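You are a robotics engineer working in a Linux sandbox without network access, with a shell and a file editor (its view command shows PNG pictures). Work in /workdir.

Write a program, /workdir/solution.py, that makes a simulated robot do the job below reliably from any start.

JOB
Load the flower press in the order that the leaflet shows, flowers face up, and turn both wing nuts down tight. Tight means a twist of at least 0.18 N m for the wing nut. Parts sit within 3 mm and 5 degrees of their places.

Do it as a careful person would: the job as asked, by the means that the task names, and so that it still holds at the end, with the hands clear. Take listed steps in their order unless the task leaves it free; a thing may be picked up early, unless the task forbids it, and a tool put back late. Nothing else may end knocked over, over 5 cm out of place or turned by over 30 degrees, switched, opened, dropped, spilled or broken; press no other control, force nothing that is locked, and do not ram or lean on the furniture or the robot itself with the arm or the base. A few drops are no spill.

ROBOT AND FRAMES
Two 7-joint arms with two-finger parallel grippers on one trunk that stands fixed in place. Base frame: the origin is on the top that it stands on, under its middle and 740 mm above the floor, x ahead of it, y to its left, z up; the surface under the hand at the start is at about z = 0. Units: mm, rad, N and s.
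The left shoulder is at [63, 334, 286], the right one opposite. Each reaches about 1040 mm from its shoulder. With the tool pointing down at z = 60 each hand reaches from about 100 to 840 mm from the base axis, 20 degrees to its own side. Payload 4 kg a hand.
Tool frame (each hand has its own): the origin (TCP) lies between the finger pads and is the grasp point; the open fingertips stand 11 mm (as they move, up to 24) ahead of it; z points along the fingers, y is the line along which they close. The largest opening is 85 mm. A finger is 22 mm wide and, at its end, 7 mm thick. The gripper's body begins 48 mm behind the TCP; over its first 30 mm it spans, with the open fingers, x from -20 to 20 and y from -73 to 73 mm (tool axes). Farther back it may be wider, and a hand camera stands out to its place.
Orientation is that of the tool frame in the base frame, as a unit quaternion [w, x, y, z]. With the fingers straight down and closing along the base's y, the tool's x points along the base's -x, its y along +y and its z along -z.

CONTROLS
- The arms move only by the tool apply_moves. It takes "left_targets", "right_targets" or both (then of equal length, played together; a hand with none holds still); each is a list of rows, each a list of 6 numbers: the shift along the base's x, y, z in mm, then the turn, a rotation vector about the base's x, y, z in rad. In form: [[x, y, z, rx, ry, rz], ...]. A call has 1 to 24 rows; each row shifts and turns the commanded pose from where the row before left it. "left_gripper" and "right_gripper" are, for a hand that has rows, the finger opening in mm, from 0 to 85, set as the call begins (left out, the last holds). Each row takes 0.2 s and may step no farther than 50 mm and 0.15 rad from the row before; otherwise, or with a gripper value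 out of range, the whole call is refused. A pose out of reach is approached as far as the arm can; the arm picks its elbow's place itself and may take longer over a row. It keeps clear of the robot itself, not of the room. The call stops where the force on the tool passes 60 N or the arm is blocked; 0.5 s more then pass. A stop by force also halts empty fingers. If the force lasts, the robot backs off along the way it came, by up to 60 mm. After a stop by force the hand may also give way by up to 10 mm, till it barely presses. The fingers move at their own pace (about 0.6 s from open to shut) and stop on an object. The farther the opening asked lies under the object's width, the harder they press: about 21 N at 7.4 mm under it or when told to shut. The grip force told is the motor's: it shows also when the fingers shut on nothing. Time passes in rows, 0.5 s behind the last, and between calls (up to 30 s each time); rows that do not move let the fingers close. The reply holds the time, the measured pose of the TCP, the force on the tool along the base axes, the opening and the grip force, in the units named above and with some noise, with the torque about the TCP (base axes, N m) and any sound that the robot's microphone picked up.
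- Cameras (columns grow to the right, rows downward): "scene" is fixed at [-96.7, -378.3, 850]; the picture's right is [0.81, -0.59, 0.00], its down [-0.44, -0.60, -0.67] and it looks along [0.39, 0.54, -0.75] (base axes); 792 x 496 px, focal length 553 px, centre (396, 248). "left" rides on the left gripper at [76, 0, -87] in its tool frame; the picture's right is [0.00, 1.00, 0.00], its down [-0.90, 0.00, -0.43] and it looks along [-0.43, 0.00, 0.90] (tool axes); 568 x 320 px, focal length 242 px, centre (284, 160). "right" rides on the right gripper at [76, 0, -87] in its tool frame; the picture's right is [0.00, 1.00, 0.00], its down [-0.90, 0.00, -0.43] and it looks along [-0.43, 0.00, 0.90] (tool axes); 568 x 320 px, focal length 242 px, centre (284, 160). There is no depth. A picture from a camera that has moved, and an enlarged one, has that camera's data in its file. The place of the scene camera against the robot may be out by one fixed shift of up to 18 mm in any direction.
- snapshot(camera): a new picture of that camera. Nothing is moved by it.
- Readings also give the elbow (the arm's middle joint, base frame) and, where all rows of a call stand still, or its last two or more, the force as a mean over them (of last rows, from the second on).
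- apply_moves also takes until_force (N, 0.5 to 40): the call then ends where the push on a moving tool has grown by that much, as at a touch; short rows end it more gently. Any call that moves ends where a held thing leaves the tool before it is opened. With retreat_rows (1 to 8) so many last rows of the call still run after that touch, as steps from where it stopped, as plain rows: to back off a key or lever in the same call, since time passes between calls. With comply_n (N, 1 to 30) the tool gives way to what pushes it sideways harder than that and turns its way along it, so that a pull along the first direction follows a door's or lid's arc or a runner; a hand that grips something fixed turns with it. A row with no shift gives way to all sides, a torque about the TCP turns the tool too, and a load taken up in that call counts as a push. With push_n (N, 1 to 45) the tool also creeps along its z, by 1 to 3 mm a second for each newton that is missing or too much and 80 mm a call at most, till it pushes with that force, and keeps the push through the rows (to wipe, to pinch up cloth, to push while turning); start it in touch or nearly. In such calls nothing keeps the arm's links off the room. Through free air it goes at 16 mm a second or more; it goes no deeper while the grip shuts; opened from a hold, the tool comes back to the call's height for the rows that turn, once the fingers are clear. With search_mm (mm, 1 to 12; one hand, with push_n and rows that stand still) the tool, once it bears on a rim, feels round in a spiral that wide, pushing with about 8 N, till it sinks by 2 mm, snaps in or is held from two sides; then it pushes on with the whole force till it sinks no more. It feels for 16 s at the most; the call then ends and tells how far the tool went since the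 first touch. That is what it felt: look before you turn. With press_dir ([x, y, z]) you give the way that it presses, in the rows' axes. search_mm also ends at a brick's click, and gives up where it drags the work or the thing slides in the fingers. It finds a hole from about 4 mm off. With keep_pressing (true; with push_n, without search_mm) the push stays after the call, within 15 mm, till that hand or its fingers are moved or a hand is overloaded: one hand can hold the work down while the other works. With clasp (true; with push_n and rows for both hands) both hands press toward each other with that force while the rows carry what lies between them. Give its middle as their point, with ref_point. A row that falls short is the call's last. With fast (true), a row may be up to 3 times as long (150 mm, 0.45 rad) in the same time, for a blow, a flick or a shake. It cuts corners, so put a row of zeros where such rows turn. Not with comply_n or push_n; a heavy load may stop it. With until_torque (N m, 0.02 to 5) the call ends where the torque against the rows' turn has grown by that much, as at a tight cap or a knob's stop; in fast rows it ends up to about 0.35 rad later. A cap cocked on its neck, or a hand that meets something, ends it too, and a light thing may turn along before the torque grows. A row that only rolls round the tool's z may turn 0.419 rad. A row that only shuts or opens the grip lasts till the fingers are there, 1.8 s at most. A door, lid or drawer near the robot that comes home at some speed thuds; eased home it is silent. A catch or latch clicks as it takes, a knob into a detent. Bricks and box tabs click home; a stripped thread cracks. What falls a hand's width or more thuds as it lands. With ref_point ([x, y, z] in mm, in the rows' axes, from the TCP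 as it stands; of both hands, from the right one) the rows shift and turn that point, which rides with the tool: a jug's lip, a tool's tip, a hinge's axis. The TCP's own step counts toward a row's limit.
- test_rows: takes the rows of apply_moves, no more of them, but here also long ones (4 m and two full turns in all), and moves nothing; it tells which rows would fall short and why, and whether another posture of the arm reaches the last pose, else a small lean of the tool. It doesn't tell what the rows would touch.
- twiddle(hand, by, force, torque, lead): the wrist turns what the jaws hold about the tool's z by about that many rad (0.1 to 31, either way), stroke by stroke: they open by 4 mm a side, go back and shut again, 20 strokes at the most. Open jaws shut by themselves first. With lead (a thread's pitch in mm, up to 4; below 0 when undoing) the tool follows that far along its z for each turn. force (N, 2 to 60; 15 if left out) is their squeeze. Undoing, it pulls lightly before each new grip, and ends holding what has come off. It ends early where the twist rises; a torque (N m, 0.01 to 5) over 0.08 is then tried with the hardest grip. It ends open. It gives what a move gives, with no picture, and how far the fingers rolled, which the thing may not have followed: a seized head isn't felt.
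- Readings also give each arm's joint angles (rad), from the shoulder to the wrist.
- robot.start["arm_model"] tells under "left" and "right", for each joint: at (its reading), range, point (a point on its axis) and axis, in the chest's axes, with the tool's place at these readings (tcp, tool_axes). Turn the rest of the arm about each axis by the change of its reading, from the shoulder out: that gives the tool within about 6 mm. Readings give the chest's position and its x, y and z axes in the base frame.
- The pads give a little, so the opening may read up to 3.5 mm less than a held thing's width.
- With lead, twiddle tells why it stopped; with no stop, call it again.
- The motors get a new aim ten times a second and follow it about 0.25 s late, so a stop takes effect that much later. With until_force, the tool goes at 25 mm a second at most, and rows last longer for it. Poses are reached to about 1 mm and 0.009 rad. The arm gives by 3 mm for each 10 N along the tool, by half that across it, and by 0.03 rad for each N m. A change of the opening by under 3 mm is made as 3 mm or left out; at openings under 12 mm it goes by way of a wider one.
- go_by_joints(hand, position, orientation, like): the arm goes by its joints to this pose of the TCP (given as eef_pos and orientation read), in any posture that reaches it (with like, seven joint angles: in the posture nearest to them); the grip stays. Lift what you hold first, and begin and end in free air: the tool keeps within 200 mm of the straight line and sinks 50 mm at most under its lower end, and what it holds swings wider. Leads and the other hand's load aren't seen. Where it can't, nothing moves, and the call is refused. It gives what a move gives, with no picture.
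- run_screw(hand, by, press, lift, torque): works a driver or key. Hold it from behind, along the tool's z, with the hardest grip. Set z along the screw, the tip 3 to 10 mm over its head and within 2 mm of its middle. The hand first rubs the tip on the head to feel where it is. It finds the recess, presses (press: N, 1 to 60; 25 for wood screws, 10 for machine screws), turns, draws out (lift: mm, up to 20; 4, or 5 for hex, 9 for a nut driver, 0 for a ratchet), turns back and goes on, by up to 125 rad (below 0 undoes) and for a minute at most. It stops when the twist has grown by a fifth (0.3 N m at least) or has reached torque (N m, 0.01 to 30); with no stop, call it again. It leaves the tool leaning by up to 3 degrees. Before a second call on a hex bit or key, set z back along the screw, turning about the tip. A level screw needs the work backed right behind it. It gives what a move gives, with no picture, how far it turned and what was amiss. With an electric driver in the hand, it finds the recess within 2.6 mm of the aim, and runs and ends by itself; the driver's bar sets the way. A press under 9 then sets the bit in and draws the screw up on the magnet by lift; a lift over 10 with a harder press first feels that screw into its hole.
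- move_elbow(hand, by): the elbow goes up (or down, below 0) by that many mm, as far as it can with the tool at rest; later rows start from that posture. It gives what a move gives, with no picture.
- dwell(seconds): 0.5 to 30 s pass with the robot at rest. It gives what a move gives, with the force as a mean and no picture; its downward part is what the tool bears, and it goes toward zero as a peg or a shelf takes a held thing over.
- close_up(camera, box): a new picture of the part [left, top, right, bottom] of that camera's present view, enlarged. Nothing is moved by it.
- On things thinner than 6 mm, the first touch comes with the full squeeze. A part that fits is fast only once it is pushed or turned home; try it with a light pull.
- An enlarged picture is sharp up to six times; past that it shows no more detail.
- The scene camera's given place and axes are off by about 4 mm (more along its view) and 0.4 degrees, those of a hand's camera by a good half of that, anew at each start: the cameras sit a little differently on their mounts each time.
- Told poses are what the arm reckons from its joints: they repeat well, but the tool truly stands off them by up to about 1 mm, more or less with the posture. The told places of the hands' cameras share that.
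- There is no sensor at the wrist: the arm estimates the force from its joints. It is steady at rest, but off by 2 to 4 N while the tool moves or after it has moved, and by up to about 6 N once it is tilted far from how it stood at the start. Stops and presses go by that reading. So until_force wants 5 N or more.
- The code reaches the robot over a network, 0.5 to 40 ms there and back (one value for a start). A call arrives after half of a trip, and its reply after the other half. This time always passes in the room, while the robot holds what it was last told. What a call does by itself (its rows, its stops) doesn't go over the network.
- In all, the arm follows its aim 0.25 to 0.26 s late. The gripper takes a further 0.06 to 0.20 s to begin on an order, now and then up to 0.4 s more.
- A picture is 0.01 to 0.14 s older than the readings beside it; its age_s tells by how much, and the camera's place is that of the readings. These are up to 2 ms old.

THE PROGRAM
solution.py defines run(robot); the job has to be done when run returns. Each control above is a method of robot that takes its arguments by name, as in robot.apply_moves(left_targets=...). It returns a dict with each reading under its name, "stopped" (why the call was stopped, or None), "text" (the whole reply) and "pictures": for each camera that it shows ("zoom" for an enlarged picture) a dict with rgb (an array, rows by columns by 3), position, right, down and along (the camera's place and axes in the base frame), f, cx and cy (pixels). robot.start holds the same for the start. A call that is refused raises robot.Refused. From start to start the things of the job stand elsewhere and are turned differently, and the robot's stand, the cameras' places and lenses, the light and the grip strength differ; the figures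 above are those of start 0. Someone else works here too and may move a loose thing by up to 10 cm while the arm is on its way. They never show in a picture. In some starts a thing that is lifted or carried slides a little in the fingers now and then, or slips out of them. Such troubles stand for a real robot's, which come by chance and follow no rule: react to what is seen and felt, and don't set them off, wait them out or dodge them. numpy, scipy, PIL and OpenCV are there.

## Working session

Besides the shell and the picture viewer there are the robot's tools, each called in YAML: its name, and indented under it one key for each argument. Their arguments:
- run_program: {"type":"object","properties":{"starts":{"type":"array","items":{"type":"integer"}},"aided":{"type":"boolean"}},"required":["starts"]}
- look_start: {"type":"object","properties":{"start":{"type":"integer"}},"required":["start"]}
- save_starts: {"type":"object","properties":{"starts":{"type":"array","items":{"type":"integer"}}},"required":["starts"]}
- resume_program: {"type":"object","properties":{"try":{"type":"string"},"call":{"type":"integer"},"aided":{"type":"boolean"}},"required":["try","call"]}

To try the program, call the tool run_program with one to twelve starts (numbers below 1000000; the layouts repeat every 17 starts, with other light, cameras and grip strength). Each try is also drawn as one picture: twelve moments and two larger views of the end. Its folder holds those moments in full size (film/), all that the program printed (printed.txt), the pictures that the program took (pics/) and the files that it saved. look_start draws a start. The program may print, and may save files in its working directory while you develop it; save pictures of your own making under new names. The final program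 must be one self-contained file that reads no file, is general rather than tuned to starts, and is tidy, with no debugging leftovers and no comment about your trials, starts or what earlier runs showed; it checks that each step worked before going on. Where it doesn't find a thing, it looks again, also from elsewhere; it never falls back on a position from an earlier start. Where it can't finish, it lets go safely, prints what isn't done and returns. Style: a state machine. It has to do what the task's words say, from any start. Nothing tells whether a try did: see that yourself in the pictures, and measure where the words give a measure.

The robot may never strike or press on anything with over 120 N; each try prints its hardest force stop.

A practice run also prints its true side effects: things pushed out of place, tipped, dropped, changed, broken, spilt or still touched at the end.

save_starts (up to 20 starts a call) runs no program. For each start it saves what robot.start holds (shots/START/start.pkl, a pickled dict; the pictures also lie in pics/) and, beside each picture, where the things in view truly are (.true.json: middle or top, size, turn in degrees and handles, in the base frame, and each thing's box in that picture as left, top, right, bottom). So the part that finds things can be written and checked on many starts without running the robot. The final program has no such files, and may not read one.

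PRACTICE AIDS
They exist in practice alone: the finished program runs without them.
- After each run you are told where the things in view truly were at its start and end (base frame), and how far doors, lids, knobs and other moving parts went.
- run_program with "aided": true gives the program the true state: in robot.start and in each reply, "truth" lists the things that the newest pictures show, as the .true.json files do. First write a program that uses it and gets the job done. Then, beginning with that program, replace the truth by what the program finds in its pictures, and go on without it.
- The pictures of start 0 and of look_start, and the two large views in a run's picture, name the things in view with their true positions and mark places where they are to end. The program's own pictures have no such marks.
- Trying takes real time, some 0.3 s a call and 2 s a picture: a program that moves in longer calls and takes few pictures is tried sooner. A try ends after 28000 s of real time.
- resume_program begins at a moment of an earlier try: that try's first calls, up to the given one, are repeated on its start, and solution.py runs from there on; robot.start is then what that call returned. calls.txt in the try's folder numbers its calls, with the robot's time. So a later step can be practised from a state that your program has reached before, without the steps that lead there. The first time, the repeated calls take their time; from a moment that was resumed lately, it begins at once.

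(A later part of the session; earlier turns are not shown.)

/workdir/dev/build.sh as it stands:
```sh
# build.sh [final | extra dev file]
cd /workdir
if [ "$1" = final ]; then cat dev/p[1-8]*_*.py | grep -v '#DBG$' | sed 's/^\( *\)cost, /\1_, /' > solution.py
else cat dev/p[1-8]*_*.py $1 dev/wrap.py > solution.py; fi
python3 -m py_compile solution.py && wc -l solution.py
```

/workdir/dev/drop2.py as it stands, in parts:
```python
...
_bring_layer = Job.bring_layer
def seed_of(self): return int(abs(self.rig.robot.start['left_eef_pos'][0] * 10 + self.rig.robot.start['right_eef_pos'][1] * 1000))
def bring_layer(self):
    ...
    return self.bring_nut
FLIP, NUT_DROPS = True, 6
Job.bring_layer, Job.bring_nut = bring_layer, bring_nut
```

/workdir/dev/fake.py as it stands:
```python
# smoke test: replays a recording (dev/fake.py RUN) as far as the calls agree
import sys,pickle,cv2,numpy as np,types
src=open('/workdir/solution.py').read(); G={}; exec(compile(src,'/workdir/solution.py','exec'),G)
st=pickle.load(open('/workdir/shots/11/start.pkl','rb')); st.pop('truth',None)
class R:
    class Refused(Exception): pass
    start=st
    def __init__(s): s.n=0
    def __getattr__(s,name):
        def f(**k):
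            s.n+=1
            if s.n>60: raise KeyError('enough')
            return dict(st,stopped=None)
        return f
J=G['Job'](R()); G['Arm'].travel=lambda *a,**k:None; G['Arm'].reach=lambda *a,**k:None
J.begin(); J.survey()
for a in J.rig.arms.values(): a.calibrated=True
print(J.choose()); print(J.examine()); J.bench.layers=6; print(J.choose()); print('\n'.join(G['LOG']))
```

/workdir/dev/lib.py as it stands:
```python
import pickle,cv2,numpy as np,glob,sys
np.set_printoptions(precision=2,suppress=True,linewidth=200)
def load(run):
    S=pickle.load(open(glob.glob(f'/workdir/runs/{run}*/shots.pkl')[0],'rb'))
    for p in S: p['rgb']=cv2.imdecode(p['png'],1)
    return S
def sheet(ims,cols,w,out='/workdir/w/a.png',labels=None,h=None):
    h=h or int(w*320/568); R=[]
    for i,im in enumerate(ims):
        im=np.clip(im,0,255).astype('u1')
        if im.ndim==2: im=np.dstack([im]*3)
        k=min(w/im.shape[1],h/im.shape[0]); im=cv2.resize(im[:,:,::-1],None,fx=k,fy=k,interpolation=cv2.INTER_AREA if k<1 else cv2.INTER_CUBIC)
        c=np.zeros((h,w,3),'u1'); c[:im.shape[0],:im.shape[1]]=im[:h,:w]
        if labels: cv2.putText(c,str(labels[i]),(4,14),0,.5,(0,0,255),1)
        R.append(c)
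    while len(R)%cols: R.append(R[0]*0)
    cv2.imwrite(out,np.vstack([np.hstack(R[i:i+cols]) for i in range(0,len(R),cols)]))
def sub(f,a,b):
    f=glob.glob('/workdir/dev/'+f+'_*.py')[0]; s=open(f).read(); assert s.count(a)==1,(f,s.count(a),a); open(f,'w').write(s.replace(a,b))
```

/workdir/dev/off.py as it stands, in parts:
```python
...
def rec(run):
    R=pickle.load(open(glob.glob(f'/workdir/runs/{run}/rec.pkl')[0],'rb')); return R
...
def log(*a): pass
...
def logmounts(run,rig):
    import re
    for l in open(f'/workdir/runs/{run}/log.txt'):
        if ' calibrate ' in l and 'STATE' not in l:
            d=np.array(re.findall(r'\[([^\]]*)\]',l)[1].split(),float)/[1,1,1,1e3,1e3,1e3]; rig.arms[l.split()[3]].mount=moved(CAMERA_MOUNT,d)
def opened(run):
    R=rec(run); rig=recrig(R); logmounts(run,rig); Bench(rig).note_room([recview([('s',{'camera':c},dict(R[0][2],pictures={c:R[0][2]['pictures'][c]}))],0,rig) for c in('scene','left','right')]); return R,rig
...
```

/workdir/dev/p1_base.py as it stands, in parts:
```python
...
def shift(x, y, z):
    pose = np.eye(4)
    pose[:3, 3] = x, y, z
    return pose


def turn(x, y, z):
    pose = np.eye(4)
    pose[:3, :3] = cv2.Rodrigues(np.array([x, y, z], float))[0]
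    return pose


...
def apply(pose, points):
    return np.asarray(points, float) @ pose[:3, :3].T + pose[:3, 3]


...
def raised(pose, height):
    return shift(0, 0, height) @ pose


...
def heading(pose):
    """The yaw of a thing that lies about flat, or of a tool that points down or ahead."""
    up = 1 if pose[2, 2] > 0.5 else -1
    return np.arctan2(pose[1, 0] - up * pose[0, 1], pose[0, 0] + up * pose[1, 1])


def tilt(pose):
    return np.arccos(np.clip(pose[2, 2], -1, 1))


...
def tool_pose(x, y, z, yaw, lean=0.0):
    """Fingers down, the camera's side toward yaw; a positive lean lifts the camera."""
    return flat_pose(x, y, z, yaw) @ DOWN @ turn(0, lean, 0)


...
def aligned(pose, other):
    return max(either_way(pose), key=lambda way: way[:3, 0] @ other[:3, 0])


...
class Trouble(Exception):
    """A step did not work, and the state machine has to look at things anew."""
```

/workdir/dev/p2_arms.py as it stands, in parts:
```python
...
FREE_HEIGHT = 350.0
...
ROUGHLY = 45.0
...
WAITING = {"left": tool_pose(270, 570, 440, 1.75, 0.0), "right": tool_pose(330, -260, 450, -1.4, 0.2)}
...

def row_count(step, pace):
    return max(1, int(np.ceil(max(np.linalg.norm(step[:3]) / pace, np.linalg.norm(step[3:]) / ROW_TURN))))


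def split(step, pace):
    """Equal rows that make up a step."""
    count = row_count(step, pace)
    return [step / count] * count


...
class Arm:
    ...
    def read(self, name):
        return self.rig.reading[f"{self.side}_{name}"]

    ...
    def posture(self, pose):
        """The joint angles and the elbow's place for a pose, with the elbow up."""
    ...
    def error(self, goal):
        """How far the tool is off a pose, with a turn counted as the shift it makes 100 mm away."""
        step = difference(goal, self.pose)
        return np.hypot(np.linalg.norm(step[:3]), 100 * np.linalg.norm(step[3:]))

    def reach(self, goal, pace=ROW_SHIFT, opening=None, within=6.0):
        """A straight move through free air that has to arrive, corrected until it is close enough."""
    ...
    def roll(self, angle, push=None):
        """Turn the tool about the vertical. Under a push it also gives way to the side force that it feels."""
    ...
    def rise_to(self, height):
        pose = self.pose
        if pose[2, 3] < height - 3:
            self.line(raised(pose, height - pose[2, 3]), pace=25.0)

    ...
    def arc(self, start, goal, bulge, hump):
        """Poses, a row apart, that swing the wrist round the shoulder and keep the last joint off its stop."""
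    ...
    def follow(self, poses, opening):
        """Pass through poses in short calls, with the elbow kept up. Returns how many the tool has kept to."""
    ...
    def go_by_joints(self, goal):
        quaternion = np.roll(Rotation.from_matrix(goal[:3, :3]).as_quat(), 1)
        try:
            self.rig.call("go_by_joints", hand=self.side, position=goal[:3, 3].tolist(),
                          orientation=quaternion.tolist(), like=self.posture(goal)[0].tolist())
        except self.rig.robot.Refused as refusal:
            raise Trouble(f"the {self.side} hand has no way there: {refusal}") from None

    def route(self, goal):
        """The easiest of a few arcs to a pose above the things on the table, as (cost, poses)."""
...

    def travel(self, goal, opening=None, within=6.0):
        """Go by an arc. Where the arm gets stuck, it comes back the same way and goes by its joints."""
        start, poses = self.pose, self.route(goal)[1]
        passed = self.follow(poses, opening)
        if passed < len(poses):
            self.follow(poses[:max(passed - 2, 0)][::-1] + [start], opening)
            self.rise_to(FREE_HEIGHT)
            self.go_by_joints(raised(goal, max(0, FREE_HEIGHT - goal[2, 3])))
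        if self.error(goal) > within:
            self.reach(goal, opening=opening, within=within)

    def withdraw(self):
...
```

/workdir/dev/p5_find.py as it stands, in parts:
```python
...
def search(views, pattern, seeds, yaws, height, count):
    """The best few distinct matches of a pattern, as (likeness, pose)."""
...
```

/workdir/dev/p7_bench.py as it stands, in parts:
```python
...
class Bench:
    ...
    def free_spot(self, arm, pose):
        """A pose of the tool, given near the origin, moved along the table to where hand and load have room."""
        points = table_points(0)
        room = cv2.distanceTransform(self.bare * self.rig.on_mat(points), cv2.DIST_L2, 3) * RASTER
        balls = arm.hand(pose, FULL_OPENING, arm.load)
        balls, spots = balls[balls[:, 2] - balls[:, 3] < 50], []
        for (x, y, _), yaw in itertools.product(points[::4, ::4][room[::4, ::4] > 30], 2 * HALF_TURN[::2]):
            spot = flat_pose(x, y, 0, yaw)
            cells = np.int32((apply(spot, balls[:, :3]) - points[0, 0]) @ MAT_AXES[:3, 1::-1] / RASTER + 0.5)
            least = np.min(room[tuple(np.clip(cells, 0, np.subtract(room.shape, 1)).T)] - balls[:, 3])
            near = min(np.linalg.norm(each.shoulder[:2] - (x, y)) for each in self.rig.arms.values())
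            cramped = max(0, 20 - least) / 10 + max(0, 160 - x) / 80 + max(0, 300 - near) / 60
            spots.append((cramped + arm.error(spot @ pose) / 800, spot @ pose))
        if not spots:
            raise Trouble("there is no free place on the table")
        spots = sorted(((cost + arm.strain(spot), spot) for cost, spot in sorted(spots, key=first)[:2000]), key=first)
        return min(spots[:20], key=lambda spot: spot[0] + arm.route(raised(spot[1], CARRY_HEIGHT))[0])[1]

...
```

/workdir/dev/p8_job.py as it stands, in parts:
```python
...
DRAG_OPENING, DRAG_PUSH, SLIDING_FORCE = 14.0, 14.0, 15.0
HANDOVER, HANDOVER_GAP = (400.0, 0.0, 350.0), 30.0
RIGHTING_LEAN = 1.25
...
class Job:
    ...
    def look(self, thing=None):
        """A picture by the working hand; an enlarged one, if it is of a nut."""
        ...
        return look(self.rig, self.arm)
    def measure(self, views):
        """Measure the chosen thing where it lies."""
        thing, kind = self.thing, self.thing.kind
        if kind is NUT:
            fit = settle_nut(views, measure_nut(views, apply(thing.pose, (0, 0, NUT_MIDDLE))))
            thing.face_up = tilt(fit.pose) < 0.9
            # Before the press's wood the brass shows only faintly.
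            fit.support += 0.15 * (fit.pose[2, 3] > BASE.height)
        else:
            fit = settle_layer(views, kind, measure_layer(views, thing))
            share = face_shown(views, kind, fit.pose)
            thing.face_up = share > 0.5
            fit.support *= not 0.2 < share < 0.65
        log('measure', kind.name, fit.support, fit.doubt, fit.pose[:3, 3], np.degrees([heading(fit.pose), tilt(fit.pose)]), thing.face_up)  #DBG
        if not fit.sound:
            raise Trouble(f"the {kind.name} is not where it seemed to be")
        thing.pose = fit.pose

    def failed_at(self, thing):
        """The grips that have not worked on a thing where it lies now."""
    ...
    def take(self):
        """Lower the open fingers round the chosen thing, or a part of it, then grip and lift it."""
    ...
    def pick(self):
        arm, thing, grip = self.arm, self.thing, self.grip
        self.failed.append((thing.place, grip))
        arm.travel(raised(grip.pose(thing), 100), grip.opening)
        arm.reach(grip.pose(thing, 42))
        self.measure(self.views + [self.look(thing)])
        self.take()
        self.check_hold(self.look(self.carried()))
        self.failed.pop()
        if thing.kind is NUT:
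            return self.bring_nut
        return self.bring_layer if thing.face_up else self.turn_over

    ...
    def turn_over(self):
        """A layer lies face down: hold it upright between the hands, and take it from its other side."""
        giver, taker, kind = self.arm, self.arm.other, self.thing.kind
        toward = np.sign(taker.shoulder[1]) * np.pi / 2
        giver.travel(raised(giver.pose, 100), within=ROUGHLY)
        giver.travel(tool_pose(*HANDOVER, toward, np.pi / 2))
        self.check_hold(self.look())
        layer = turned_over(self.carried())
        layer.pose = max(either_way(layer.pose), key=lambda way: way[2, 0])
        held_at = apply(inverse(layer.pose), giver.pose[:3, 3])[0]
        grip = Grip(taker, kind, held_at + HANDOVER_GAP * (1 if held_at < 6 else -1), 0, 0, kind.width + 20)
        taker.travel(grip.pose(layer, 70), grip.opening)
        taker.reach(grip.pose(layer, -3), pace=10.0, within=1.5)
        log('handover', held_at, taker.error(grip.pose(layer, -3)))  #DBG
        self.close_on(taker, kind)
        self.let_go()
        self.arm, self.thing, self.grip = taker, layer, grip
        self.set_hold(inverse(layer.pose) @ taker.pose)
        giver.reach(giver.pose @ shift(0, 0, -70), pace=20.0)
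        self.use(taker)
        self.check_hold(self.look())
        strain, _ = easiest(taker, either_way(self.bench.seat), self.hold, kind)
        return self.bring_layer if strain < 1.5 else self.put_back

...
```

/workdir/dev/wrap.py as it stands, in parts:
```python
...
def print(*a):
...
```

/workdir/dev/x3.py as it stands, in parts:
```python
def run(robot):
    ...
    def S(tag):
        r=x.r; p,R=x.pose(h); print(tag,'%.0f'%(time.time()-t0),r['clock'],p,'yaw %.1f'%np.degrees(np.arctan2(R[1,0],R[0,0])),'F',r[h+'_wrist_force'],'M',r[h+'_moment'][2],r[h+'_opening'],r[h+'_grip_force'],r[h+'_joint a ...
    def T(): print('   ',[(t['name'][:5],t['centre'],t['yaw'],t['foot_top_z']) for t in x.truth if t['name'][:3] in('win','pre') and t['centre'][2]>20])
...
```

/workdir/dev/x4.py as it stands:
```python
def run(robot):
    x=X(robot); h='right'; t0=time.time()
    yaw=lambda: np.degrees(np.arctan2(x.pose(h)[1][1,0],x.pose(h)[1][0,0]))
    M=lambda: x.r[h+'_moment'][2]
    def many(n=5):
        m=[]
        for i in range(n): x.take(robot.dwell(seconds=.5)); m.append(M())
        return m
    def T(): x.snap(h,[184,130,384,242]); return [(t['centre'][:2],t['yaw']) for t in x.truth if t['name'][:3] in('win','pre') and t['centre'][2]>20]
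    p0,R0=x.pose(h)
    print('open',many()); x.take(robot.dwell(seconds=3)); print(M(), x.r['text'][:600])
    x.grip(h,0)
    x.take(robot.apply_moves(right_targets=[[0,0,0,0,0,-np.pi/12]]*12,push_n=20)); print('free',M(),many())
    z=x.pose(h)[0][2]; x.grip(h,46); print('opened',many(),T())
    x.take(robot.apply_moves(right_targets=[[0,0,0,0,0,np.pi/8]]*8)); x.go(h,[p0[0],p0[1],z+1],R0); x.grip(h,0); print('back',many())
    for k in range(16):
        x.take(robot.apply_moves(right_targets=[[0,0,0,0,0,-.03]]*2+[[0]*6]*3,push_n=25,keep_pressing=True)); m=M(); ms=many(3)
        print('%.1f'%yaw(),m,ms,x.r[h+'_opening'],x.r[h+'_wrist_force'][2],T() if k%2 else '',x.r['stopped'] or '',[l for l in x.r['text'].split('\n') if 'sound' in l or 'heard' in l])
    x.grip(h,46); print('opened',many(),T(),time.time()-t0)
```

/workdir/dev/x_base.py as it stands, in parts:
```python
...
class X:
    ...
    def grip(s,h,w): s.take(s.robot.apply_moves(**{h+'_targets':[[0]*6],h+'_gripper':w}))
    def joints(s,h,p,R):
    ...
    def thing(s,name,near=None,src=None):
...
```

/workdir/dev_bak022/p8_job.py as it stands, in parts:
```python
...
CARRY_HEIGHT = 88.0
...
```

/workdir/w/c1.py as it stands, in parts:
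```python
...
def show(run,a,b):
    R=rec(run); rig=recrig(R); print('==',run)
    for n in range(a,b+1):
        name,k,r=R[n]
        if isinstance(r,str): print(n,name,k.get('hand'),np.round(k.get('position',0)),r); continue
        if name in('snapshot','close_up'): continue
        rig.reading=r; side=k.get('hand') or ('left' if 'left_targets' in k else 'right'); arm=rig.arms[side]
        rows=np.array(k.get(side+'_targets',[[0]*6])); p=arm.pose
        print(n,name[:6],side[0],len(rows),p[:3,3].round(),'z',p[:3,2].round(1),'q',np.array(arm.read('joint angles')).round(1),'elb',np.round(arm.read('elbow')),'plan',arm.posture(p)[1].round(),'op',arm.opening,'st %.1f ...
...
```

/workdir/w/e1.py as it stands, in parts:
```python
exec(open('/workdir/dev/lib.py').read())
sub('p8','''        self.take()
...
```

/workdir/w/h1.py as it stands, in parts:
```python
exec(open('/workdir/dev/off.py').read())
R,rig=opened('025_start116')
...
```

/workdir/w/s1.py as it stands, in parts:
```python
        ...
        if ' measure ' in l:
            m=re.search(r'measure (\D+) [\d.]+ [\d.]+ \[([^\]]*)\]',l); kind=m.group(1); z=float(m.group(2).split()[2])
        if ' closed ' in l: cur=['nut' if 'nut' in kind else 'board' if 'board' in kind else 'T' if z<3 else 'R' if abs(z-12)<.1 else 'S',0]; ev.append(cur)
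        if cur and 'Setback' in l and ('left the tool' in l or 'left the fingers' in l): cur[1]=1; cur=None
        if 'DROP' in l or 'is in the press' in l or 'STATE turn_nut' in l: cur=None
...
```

```bash
cd /workdir; cat > w/s2.py <<'E'
exec(open('/workdir/dev/off.py').read())
import re
for d in sorted(glob.glob('/workdir/runs/025_start*')):
    z=None; cur=None; ev=[]; R=rec(d.split('/')[-1])
    for l in open(d+'/log.txt'):
        if ' measure ' in l:
            m=re.search(r'measure (\D+) [\d.]+ [\d.]+ \[([^\]]*)\]',l); kind=m.group(1); z=float(m.group(2).split()[2])
        if ' grip ' in l: g=l.split()[-4:]
        if ' closed ' in l:
            cur=None
            if 'nut' not in kind and z<3:
                n=int(l.split()[0]); k,r=R[n][1:]; side='left' if 'left_targets' in k else 'right'
                cur=[d[-3:],n,side,g,'z',r[side+'_eef_pos'][2],'F',np.subtract(r[side+'_wrist_force'],R[n-1][2][side+'_wrist_force']).round(),R[n-1][2][side+'_wrist_force'][2],'op',r[side+'_opening'],r[side+'_grip_force'],'lift',R[n+1][2][side+'_opening']]; ev.append(cur)
        if cur and ' hold ' in l and len(cur)<16: cur.append(l.split('[')[1].split()[:3])
        if cur and 'Setback' in l and ('left the tool' in l or 'left the fingers' in l): cur.append('LOST at +%d'%(int(l.split()[0])-cur[1])); cur=None
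    for e in ev: print(*e)
E
python3 w/s2.py
```

```text
115 165 right ['0', '3.14', '0', '68'] z 20.4 F [1. 1. 2.] 1.2 op 54.0 36.5 lift 54.0 ['-1.02', '-0.36', '0.59'] LOST at +4
115 191 right ['0', '3.14', '0', '68'] z 20.5 F [-1.  2.  5.] -0.3 op 54.0 36.1 lift 54.0 ['-0.46', '-0.17', '0.67'] ['-0.11', '-0.14', '-0.17']
115 267 right ['0', '3.14', '0', '68'] z 20.3 F [-0.  1.  2.] 0.7 op 54.0 36.3 lift 54.0 ['-0.23', '-0.51', '0.48'] ['0.06', '0.17', '-0.13']
116 181 right ['0', '3.14', '0', '68'] z 20.6 F [ 1. -1.  3.] 1.7 op 54.0 19.3 lift 54.0 ['-0.51', '-0.95', '0.96']
116 214 right ['0', '0', '0', '68'] z 20.7 F [ 1. -0.  1.] 2.6 op 54.0 20.8 lift 54.0 ['0.17', '0.77', '0.98']
116 250 right ['0', '3.14', '0', '68'] z 20.7 F [ 1. -0.  1.] 0.9 op 54.0 20.9 lift 54.0 ['-0.03', '-1.43', '1.17']
116 303 right ['0', '3.14', '0', '68'] z 20.7 F [-1. -0.  2.] 2.2 op 54.0 20.6 lift 54.0 ['-0.15', '-0.41', '1.07']
116 348 right ['0', '3.14', '0', '68'] z 20.7 F [-1.  0.  3.] 2.1 op 54.0 20.7 lift 54.0 ['-0.45', '-0.81', '1.05']
116 392 right ['0', '3.14', '0', '68'] z 20.5 F [-1.  0.  2.] 2.6 op 54.0 21.0 lift 54.0 ['-0.85', '-0.38', '0.84']
116 441 right ['0', '3.14', '0', '68'] z 20.8 F [-0. -0.  2.] 2.5 op 54.0 20.8 lift 54.0 ['-0.39', '-1.04', '1.21']
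116 488 right ['-12', '3.14', '0', '63'] z 20.4 F [-2. -0.  2.] 2.6 op 54.0 21.0 lift 54.0 ['-0.37', '-0.45', '0.8']
116 537 right ['-12', '3.14', '0', '68'] z 20.7 F [0. 0. 1.] 2.5 op 54.0 20.4 lift 54.0 ['0.33', '-0.65', '1.03']
116 606 right ['0', '3.14', '0', '68'] z 20.5 F [ 1. -1.  0.] 2.8 op 54.0 20.2 lift 54.0 ['0.19', '-0.61', '0.8']
116 662 right ['0', '3.14', '0', '68'] z 20.7 F [1. 0. 2.] 1.5 op 54.0 20.5 lift 54.0 ['-0.21', '-0.86', '1.01']
117 184 left ['0', '0', '0', '68'] z 20.3 F [-0.  0.  1.] 1.3 op 54.0 21.5 lift 54.0 ['0.1', '-0.32', '0.86'] ['0.1', '-0.23', '-0.61']
117 301 right ['-24', '3.14', '0', '68'] z 20.6 F [ 0. -0.  1.] 0.3 op 54.0 21.4 lift 54.0 ['0.98', '-0.84', '0.75'] ['0.17', '-0.23', '0.15']
118 175 right ['0', '3.14', '0', '68'] z 20.4 F [ 1. -0.  3.] -0.6 op 54.1 32.1 lift 0.7 LOST at +1
118 203 right ['-12', '3.14', '0', '63'] z 20.5 F [-1. -0.  4.] -2.1 op 54.1 31.3 lift 54.1 ['-0.34', '0.47', '1.21'] ['0.16', '-0.23', '0.21']
119 183 left ['0', '0', '0', '68'] z 20.7 F [ 0. -0.  3.] 0.5 op 54.0 37.6 lift 54.0 ['0.88', '-0.23', '1.25'] ['-0.07', '-0.41', '0.01']
119 235 left ['0', '0', '0', '68'] z 20.8 F [-0. -0.  4.] -0.3 op 54.0 37.6 lift 54.0 ['1.52', '0.24', '1.33'] ['-0.05', '-0.42', '0.03']
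119 293 left ['0', '0', '0', '68'] z 20.7 F [-0. -1.  2.] 0.8 op 54.0 38.2 lift 54.0 ['0.46', '-0.35', '1.31'] ['0.08', '-0.36', '-0.08']
119 342 left ['0', '0', '0', '68'] z 20.6 F [-0.  1.  3.] 0.0 op 54.0 37.8 lift 54.0 ['-0.55', '-0.91', '1.15'] ['-0.05', '-0.41', '-0.06']
119 393 right ['0', '0', '0', '68'] z 20.5 F [ 1. -1.  1.] 0.7 op 54.0 37.8 lift 54.0 ['0.85', '-0.12', '0.71']
119 429 right ['0', '3.14', '0', '68'] z 20.5 F [ 0. -1.  4.] -2.7 op 54.0 37.9 lift 54.0 ['-0.84', '0.74', '0.84']
119 462 right ['0', '0', '0', '68'] z 20.3 F [-0.  0.  2.] 0.0 op 54.0 37.5 lift 54.0 ['0.43', '0.07', '0.61']
119 502 left ['0', '0', '0.35', '68'] z 23.6 F [-0. -0.  2.] 2.2 op 54.0 38.4 lift 54.0 ['-0.4', '-0.63', '1.38'] LOST at +11
120 263 left ['0', '3.14', '0', '68'] z 20.5 F [ 0. -0.  1.] 0.3 op 54.1 42.2 lift 54.1 ['-0.67', '-0.55', '0.22'] ['-0.66', '-0.2', '0.17']
122 179 right ['0', '3.14', '0', '68'] z 20.5 F [-0. -1.  3.] 0.3 op 54.0 38.3 lift 54.0 ['-1.01', '-0.57', '0.79'] LOST at +6
122 221 left ['0', '0', '0', '68'] z 20.6 F [-1.  0.  4.] -1.2 op 54.0 39.1 lift 54.0 ['1.06', '-0.89', '0.62'] LOST at +6
122 266 left ['12', '0', '0', '63'] z 20.6 F [2. 0. 1.] 1.8 op 54.0 39.1 lift 54.0 ['-0.18', '-0.85', '0.53'] ['-0.15', '-0.24', '-0.55']
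123 225 left ['0', '0', '0', '68'] z 20.6 F [-1.  2.  2.] 1.6 op 54.0 24.6 lift 54.0 ['-0.04', '-0.43', '0.79'] ['-0.02', '-0.31', '0.2']
124 235 left ['0', '0', '0', '68'] z 20.5 F [ 1.  1. -1.] 2.9 op 54.0 41.8 lift 54.0 ['0.82', '-0.65', '0.52'] ['0.16', '-0.19', '-0.68']
125 163 right ['0', '3.14', '0', '68'] z 20.6 F [0. 0. 0.] -0.1 op 54.0 27.8 lift 54.0 ['-0.44', '0.78', '0.77'] LOST at +11
125 214 right ['0', '3.14', '0', '68'] z 20.2 F [ 0. -1.  2.] -0.8 op 54.0 27.4 lift 54.0 ['-0.44', '0.82', '0.54'] ['-3.7', '-0.28', '-2.01']
126 265 right ['0', '3.14', '0', '68'] z 20.1 F [-1. -1.  3.] 0.8 op 54.0 42.8 lift 54.0 ['-0.86', '-0.11', '0.44'] ['-24.92', '6.24', '28.51']
126 314 right ['0', '3.14', '0', '68'] z 19.7 F [-0.  0.  3.] 1.2 op 54.0 42.9 lift 54.0 ['-1.66', '-0.93', '0.35'] LOST at +25
126 370 right ['0', '3.14', '0', '68'] z 19.9 F [-0.  0.  3.] 2.0 op 54.0 43.2 lift 54.0 ['-0.87', '-1.16', '2.02'] ['0.23', '0.26', '-0.23'] LOST at +92
126 561 left ['0', '0', '0', '68'] z 20.5 F [ 0. -1.  1.] 1.6 op 54.0 42.4 lift 54.0 ['0.16', '1.09', '0.55'] ['-0.14', '-0.44', '-0.26']
```

```bash
cd /workdir; python3 - <<'E'
exec(open('dev/lib.py').read())
sub('p2','''def row_count(step, pace):''','''def righted(pose):
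    """A tool that leans far must be righted before it swings round, or else its wrist flips over."""
    return pose if pose[2, 2] < -0.6 else tool_pose(*apply(pose, (0, 0, -150)), heading(pose))


def row_count(step, pace):''')
sub('p2','''    def travel(self, goal, opening=None, within=6.0):
        """Go by an arc. Where the arm gets stuck, it comes back the same way and goes by its joints."""
        start, poses = self.pose, self.route(goal)[1]
        passed = self.follow(poses, opening)
        if passed < len(poses):
            self.follow(poses[:max(passed - 2, 0)][::-1] + [start], opening)
            self.rise_to(FREE_HEIGHT)
            self.go_by_joints(raised(goal, max(0, FREE_HEIGHT - goal[2, 3])))
        if self.error(goal) > within:
            self.reach(goal, opening=opening, within=within)
''','''    def swing(self, goal, opening, within):
        """Go by an arc. Where the arm gets stuck, it comes back the same way and goes by its joints."""
        start, poses = self.pose, self.route(goal)[1]
        passed = self.follow(poses, opening)
        if passed < len(poses):
            self.follow(poses[:max(passed - 2, 0)][::-1] + [start], opening)
            self.rise_to(FREE_HEIGHT)
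            self.go_by_joints(raised(goal, max(0, FREE_HEIGHT - goal[2, 3])))
        if self.error(goal) > within:
            self.reach(goal, opening=opening, within=within)

    def travel(self, goal, opening=None, within=6.0):
        for pose in (self.pose, goal):
            if righted(pose) is not pose:
                self.swing(righted(pose), opening, ROUGHLY)
        self.swing(goal, opening, within)
''')
sub('p7','''        return min(spots[:20], key=lambda spot: spot[0] + arm.route(raised(spot[1], CARRY_HEIGHT))[0])[1]''',
'''        return min(spots[:20], key=lambda spot: spot[0] + arm.route(righted(raised(spot[1], CARRY_HEIGHT)))[0])[1]''')
sub('p8','''HANDOVER, HANDOVER_GAP = (400.0, 0.0, 350.0), 30.0''','''HANDOVER, HANDOVER_GAP = shift(380, 0, 380) @ turn(0, 0.6, 0), 30.0''')
sub('p8','''        giver.travel(tool_pose(*HANDOVER, toward, np.pi / 2))''','''        giver.travel(HANDOVER @ tool_pose(0, 0, 0, toward, (np.pi + self.grip.lean) / 2))''')
sub('p8','''            thing.face_up = tilt(fit.pose) < 0.9''','''            thing.face_up = tilt(fit.pose) < 0.7''')
sub('p8','''        arm.reach(grip.pose(thing, 42))
        self.measure(self.views + [self.look(thing)])
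        self.take()
''','''        arm.reach(grip.pose(thing, 42))
        self.measure(self.views + [self.look(thing)])
        if arm.error(grip.pose(thing, 42)) > 25:
            raise Trouble(f"the {thing.kind.name} lies otherwise than it seemed")
        self.take()
''')
E
grep -n "aligned\|either_way" dev/p8_job.py | head -20
```

```text
99:                return easiest(grip.arm, either_way(bench.seat), grip.hold(thing), thing.kind)[0]
328:        strain, place = easiest(arm, either_way(self.thing.pose), self.hold, self.thing.kind)
362:        layer.pose = max(either_way(layer.pose), key=lambda way: way[2, 0])
375:        strain, _ = easiest(taker, either_way(self.bench.seat), self.hold, kind)
391:        _, above = easiest(arm, either_way(raised(bench.press, CARRY_HEIGHT + 8)), self.hold, kind)
405:        press = aligned(self.bench.press, self.carried().pose)
```

```bash
cd /workdir; python3 - <<'E'
exec(open('dev/lib.py').read())
sub('p8','''        thing.pose = fit.pose

    def failed_at''','''        thing.pose = aligned(fit.pose, thing.pose)

    def failed_at''')
E
sed -i 's/FLIP, NUT_DROPS = True, 6/FLIP, NUT_DROPS = True, 3/' dev/drop2.py; sh dev/build.sh dev/drop2.py; python3 dev/fake.py 2>&1 | tail -5
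cat > w/h2.py <<'E'
exec(open('/workdir/dev/off.py').read())
R,rig=opened('025_start116')
def sim(arm,start,goal):
    worst=0; q6=9; out=[]
    stops=[righted(p) for p in (start,goal) if righted(p) is not p]+[goal]
    for g in stops:
        q=np.roll(Rotation.from_matrix(start[:3,:3]).as_quat(),1)
        rig.reading=dict(rig.reading,**{arm.side+'_eef_pos':start[:3,3],arm.side+'_orientation':q,arm.side+'_joint angles':arm.posture(start)[0]})
        c,P=arm.route(g); J=np.array([arm.posture(p)[0] for p in P]); out.append('%d rows cost %.1f q6 %.2f q5 %.1f q7 %.1f'%(len(P),c,J[:,5].min(),abs(J[:,4]).max(),abs(J[:,6]).max())); start=g
    print(arm.side,' | '.join(out))
for side,arm in rig.arms.items():
    toward=-np.sign(arm.shoulder[1])*np.pi/2
    H=HANDOVER@tool_pose(0,0,0,toward,np.pi/2)
    for p in [WAITING[side],tool_pose(300,0,200,0),tool_pose(450,-150,200,2.1),tool_pose(450,150,200,-2.1),tool_pose(200,80,200,3.1)]:
        sim(arm,p,H); sim(arm,H@shift(0,0,-70),p)
E
python3 w/h2.py
```

```text
2227 solution.py
   0    0 survey [301.11 -20.16   0.  ] ('felt', [375.0, 295.0], 1.0, True) ('top ', [495.0, -245.0], 1.0, True) ('vent', [409.0, -274.0], 1.0, True) ('dais', [324.0, -295.0], 1.0, True) ('vent', [290.0, 258.0], 0.85, True) ('viol', [209.0, 219.0], 0.85, True) ('wing', [168.0, 122.0], 0.85, True) ('wing', [149.0, -73.0], 0.85, True)
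   0    0 choose vent card [ 408.6  -274.27   10.  ] True 0.51 right vent card 0 0 0 68
   0    0 measure vent card 0.99 0.41 [ 407.25 -274.11   15.72] [103.56   0.28] True
   0    0 grip 0.47 right vent card 0 0 0 68
   0    0 choose wing nut [167.69 121.83   0.  ] True 0.85 right wing nut 0 2.75 0 40
left 22 rows cost 0.0 q6 1.53 q5 0.0 q7 0.8 | 12 rows cost 0.8 q6 1.12 q5 1.6 q7 2.1
left 12 rows cost 0.5 q6 1.27 q5 1.4 q7 1.9 | 22 rows cost 0.0 q6 1.53 q5 0.0 q7 0.9
left 7 rows cost 0.0 q6 1.07 q5 0.0 q7 0.7 | 12 rows cost 0.8 q6 1.12 q5 1.6 q7 2.1
left 12 rows cost 0.5 q6 1.27 q5 1.4 q7 1.9 | 8 rows cost 0.0 q6 0.99 q5 0.0 q7 0.9
left 22 rows cost 0.7 q6 1.35 q5 0.0 q7 2.8 | 12 rows cost 0.8 q6 1.12 q5 1.6 q7 2.1
left 12 rows cost 0.5 q6 1.27 q5 1.4 q7 1.9 | 22 rows cost 1.5 q6 1.33 q5 0.0 q7 3.0
left 9 rows cost 0.0 q6 1.07 q5 0.0 q7 1.5 | 12 rows cost 0.8 q6 1.12 q5 1.6 q7 2.1
left 12 rows cost 0.5 q6 1.27 q5 1.4 q7 1.9 | 9 rows cost 0.0 q6 1.02 q5 0.0 q7 1.7
left 16 rows cost 0.0 q6 0.94 q5 0.0 q7 2.0 | 12 rows cost 0.8 q6 1.12 q5 1.6 q7 2.1
left 12 rows cost 0.5 q6 1.27 q5 1.4 q7 1.9 | 16 rows cost 0.0 q6 0.90 q5 0.0 q7 2.1
right 19 rows cost 0.0 q6 1.53 q5 0.2 q7 1.7 | 12 rows cost 0.8 q6 1.12 q5 1.6 q7 2.1
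right 12 rows cost 0.5 q6 1.27 q5 1.4 q7 1.9 | 19 rows cost 0.0 q6 1.52 q5 0.2 q7 1.8
right 7 rows cost 0.0 q6 1.07 q5 0.0 q7 0.7 | 12 rows cost 0.8 q6 1.12 q5 1.6 q7 2.1
right 12 rows cost 0.5 q6 1.27 q5 1.4 q7 1.9 | 8 rows cost 0.0 q6 0.99 q5 0.0 q7 0.9
right 9 rows cost 0.0 q6 1.07 q5 0.0 q7 1.5 | 12 rows cost 0.8 q6 1.12 q5 1.6 q7 2.1
right 12 rows cost 0.5 q6 1.27 q5 1.4 q7 1.9 | 9 rows cost 0.0 q6 1.02 q5 0.0 q7 1.7
right 22 rows cost 0.7 q6 1.35 q5 0.0 q7 2.8 | 12 rows cost 0.8 q6 1.12 q5 1.6 q7 2.1
right 12 rows cost 0.5 q6 1.27 q5 1.4 q7 1.9 | 22 rows cost 1.3 q6 1.33 q5 0.0 q7 3.0
right 16 rows cost 0.0 q6 1.05 q5 0.0 q7 1.8 | 12 rows cost 0.8 q6 1.12 q5 1.6 q7 2.1
right 12 rows cost 0.5 q6 1.27 q5 1.4 q7 1.9 | 16 rows cost 0.0 q6 1.02 q5 0.0 q7 1.9
```

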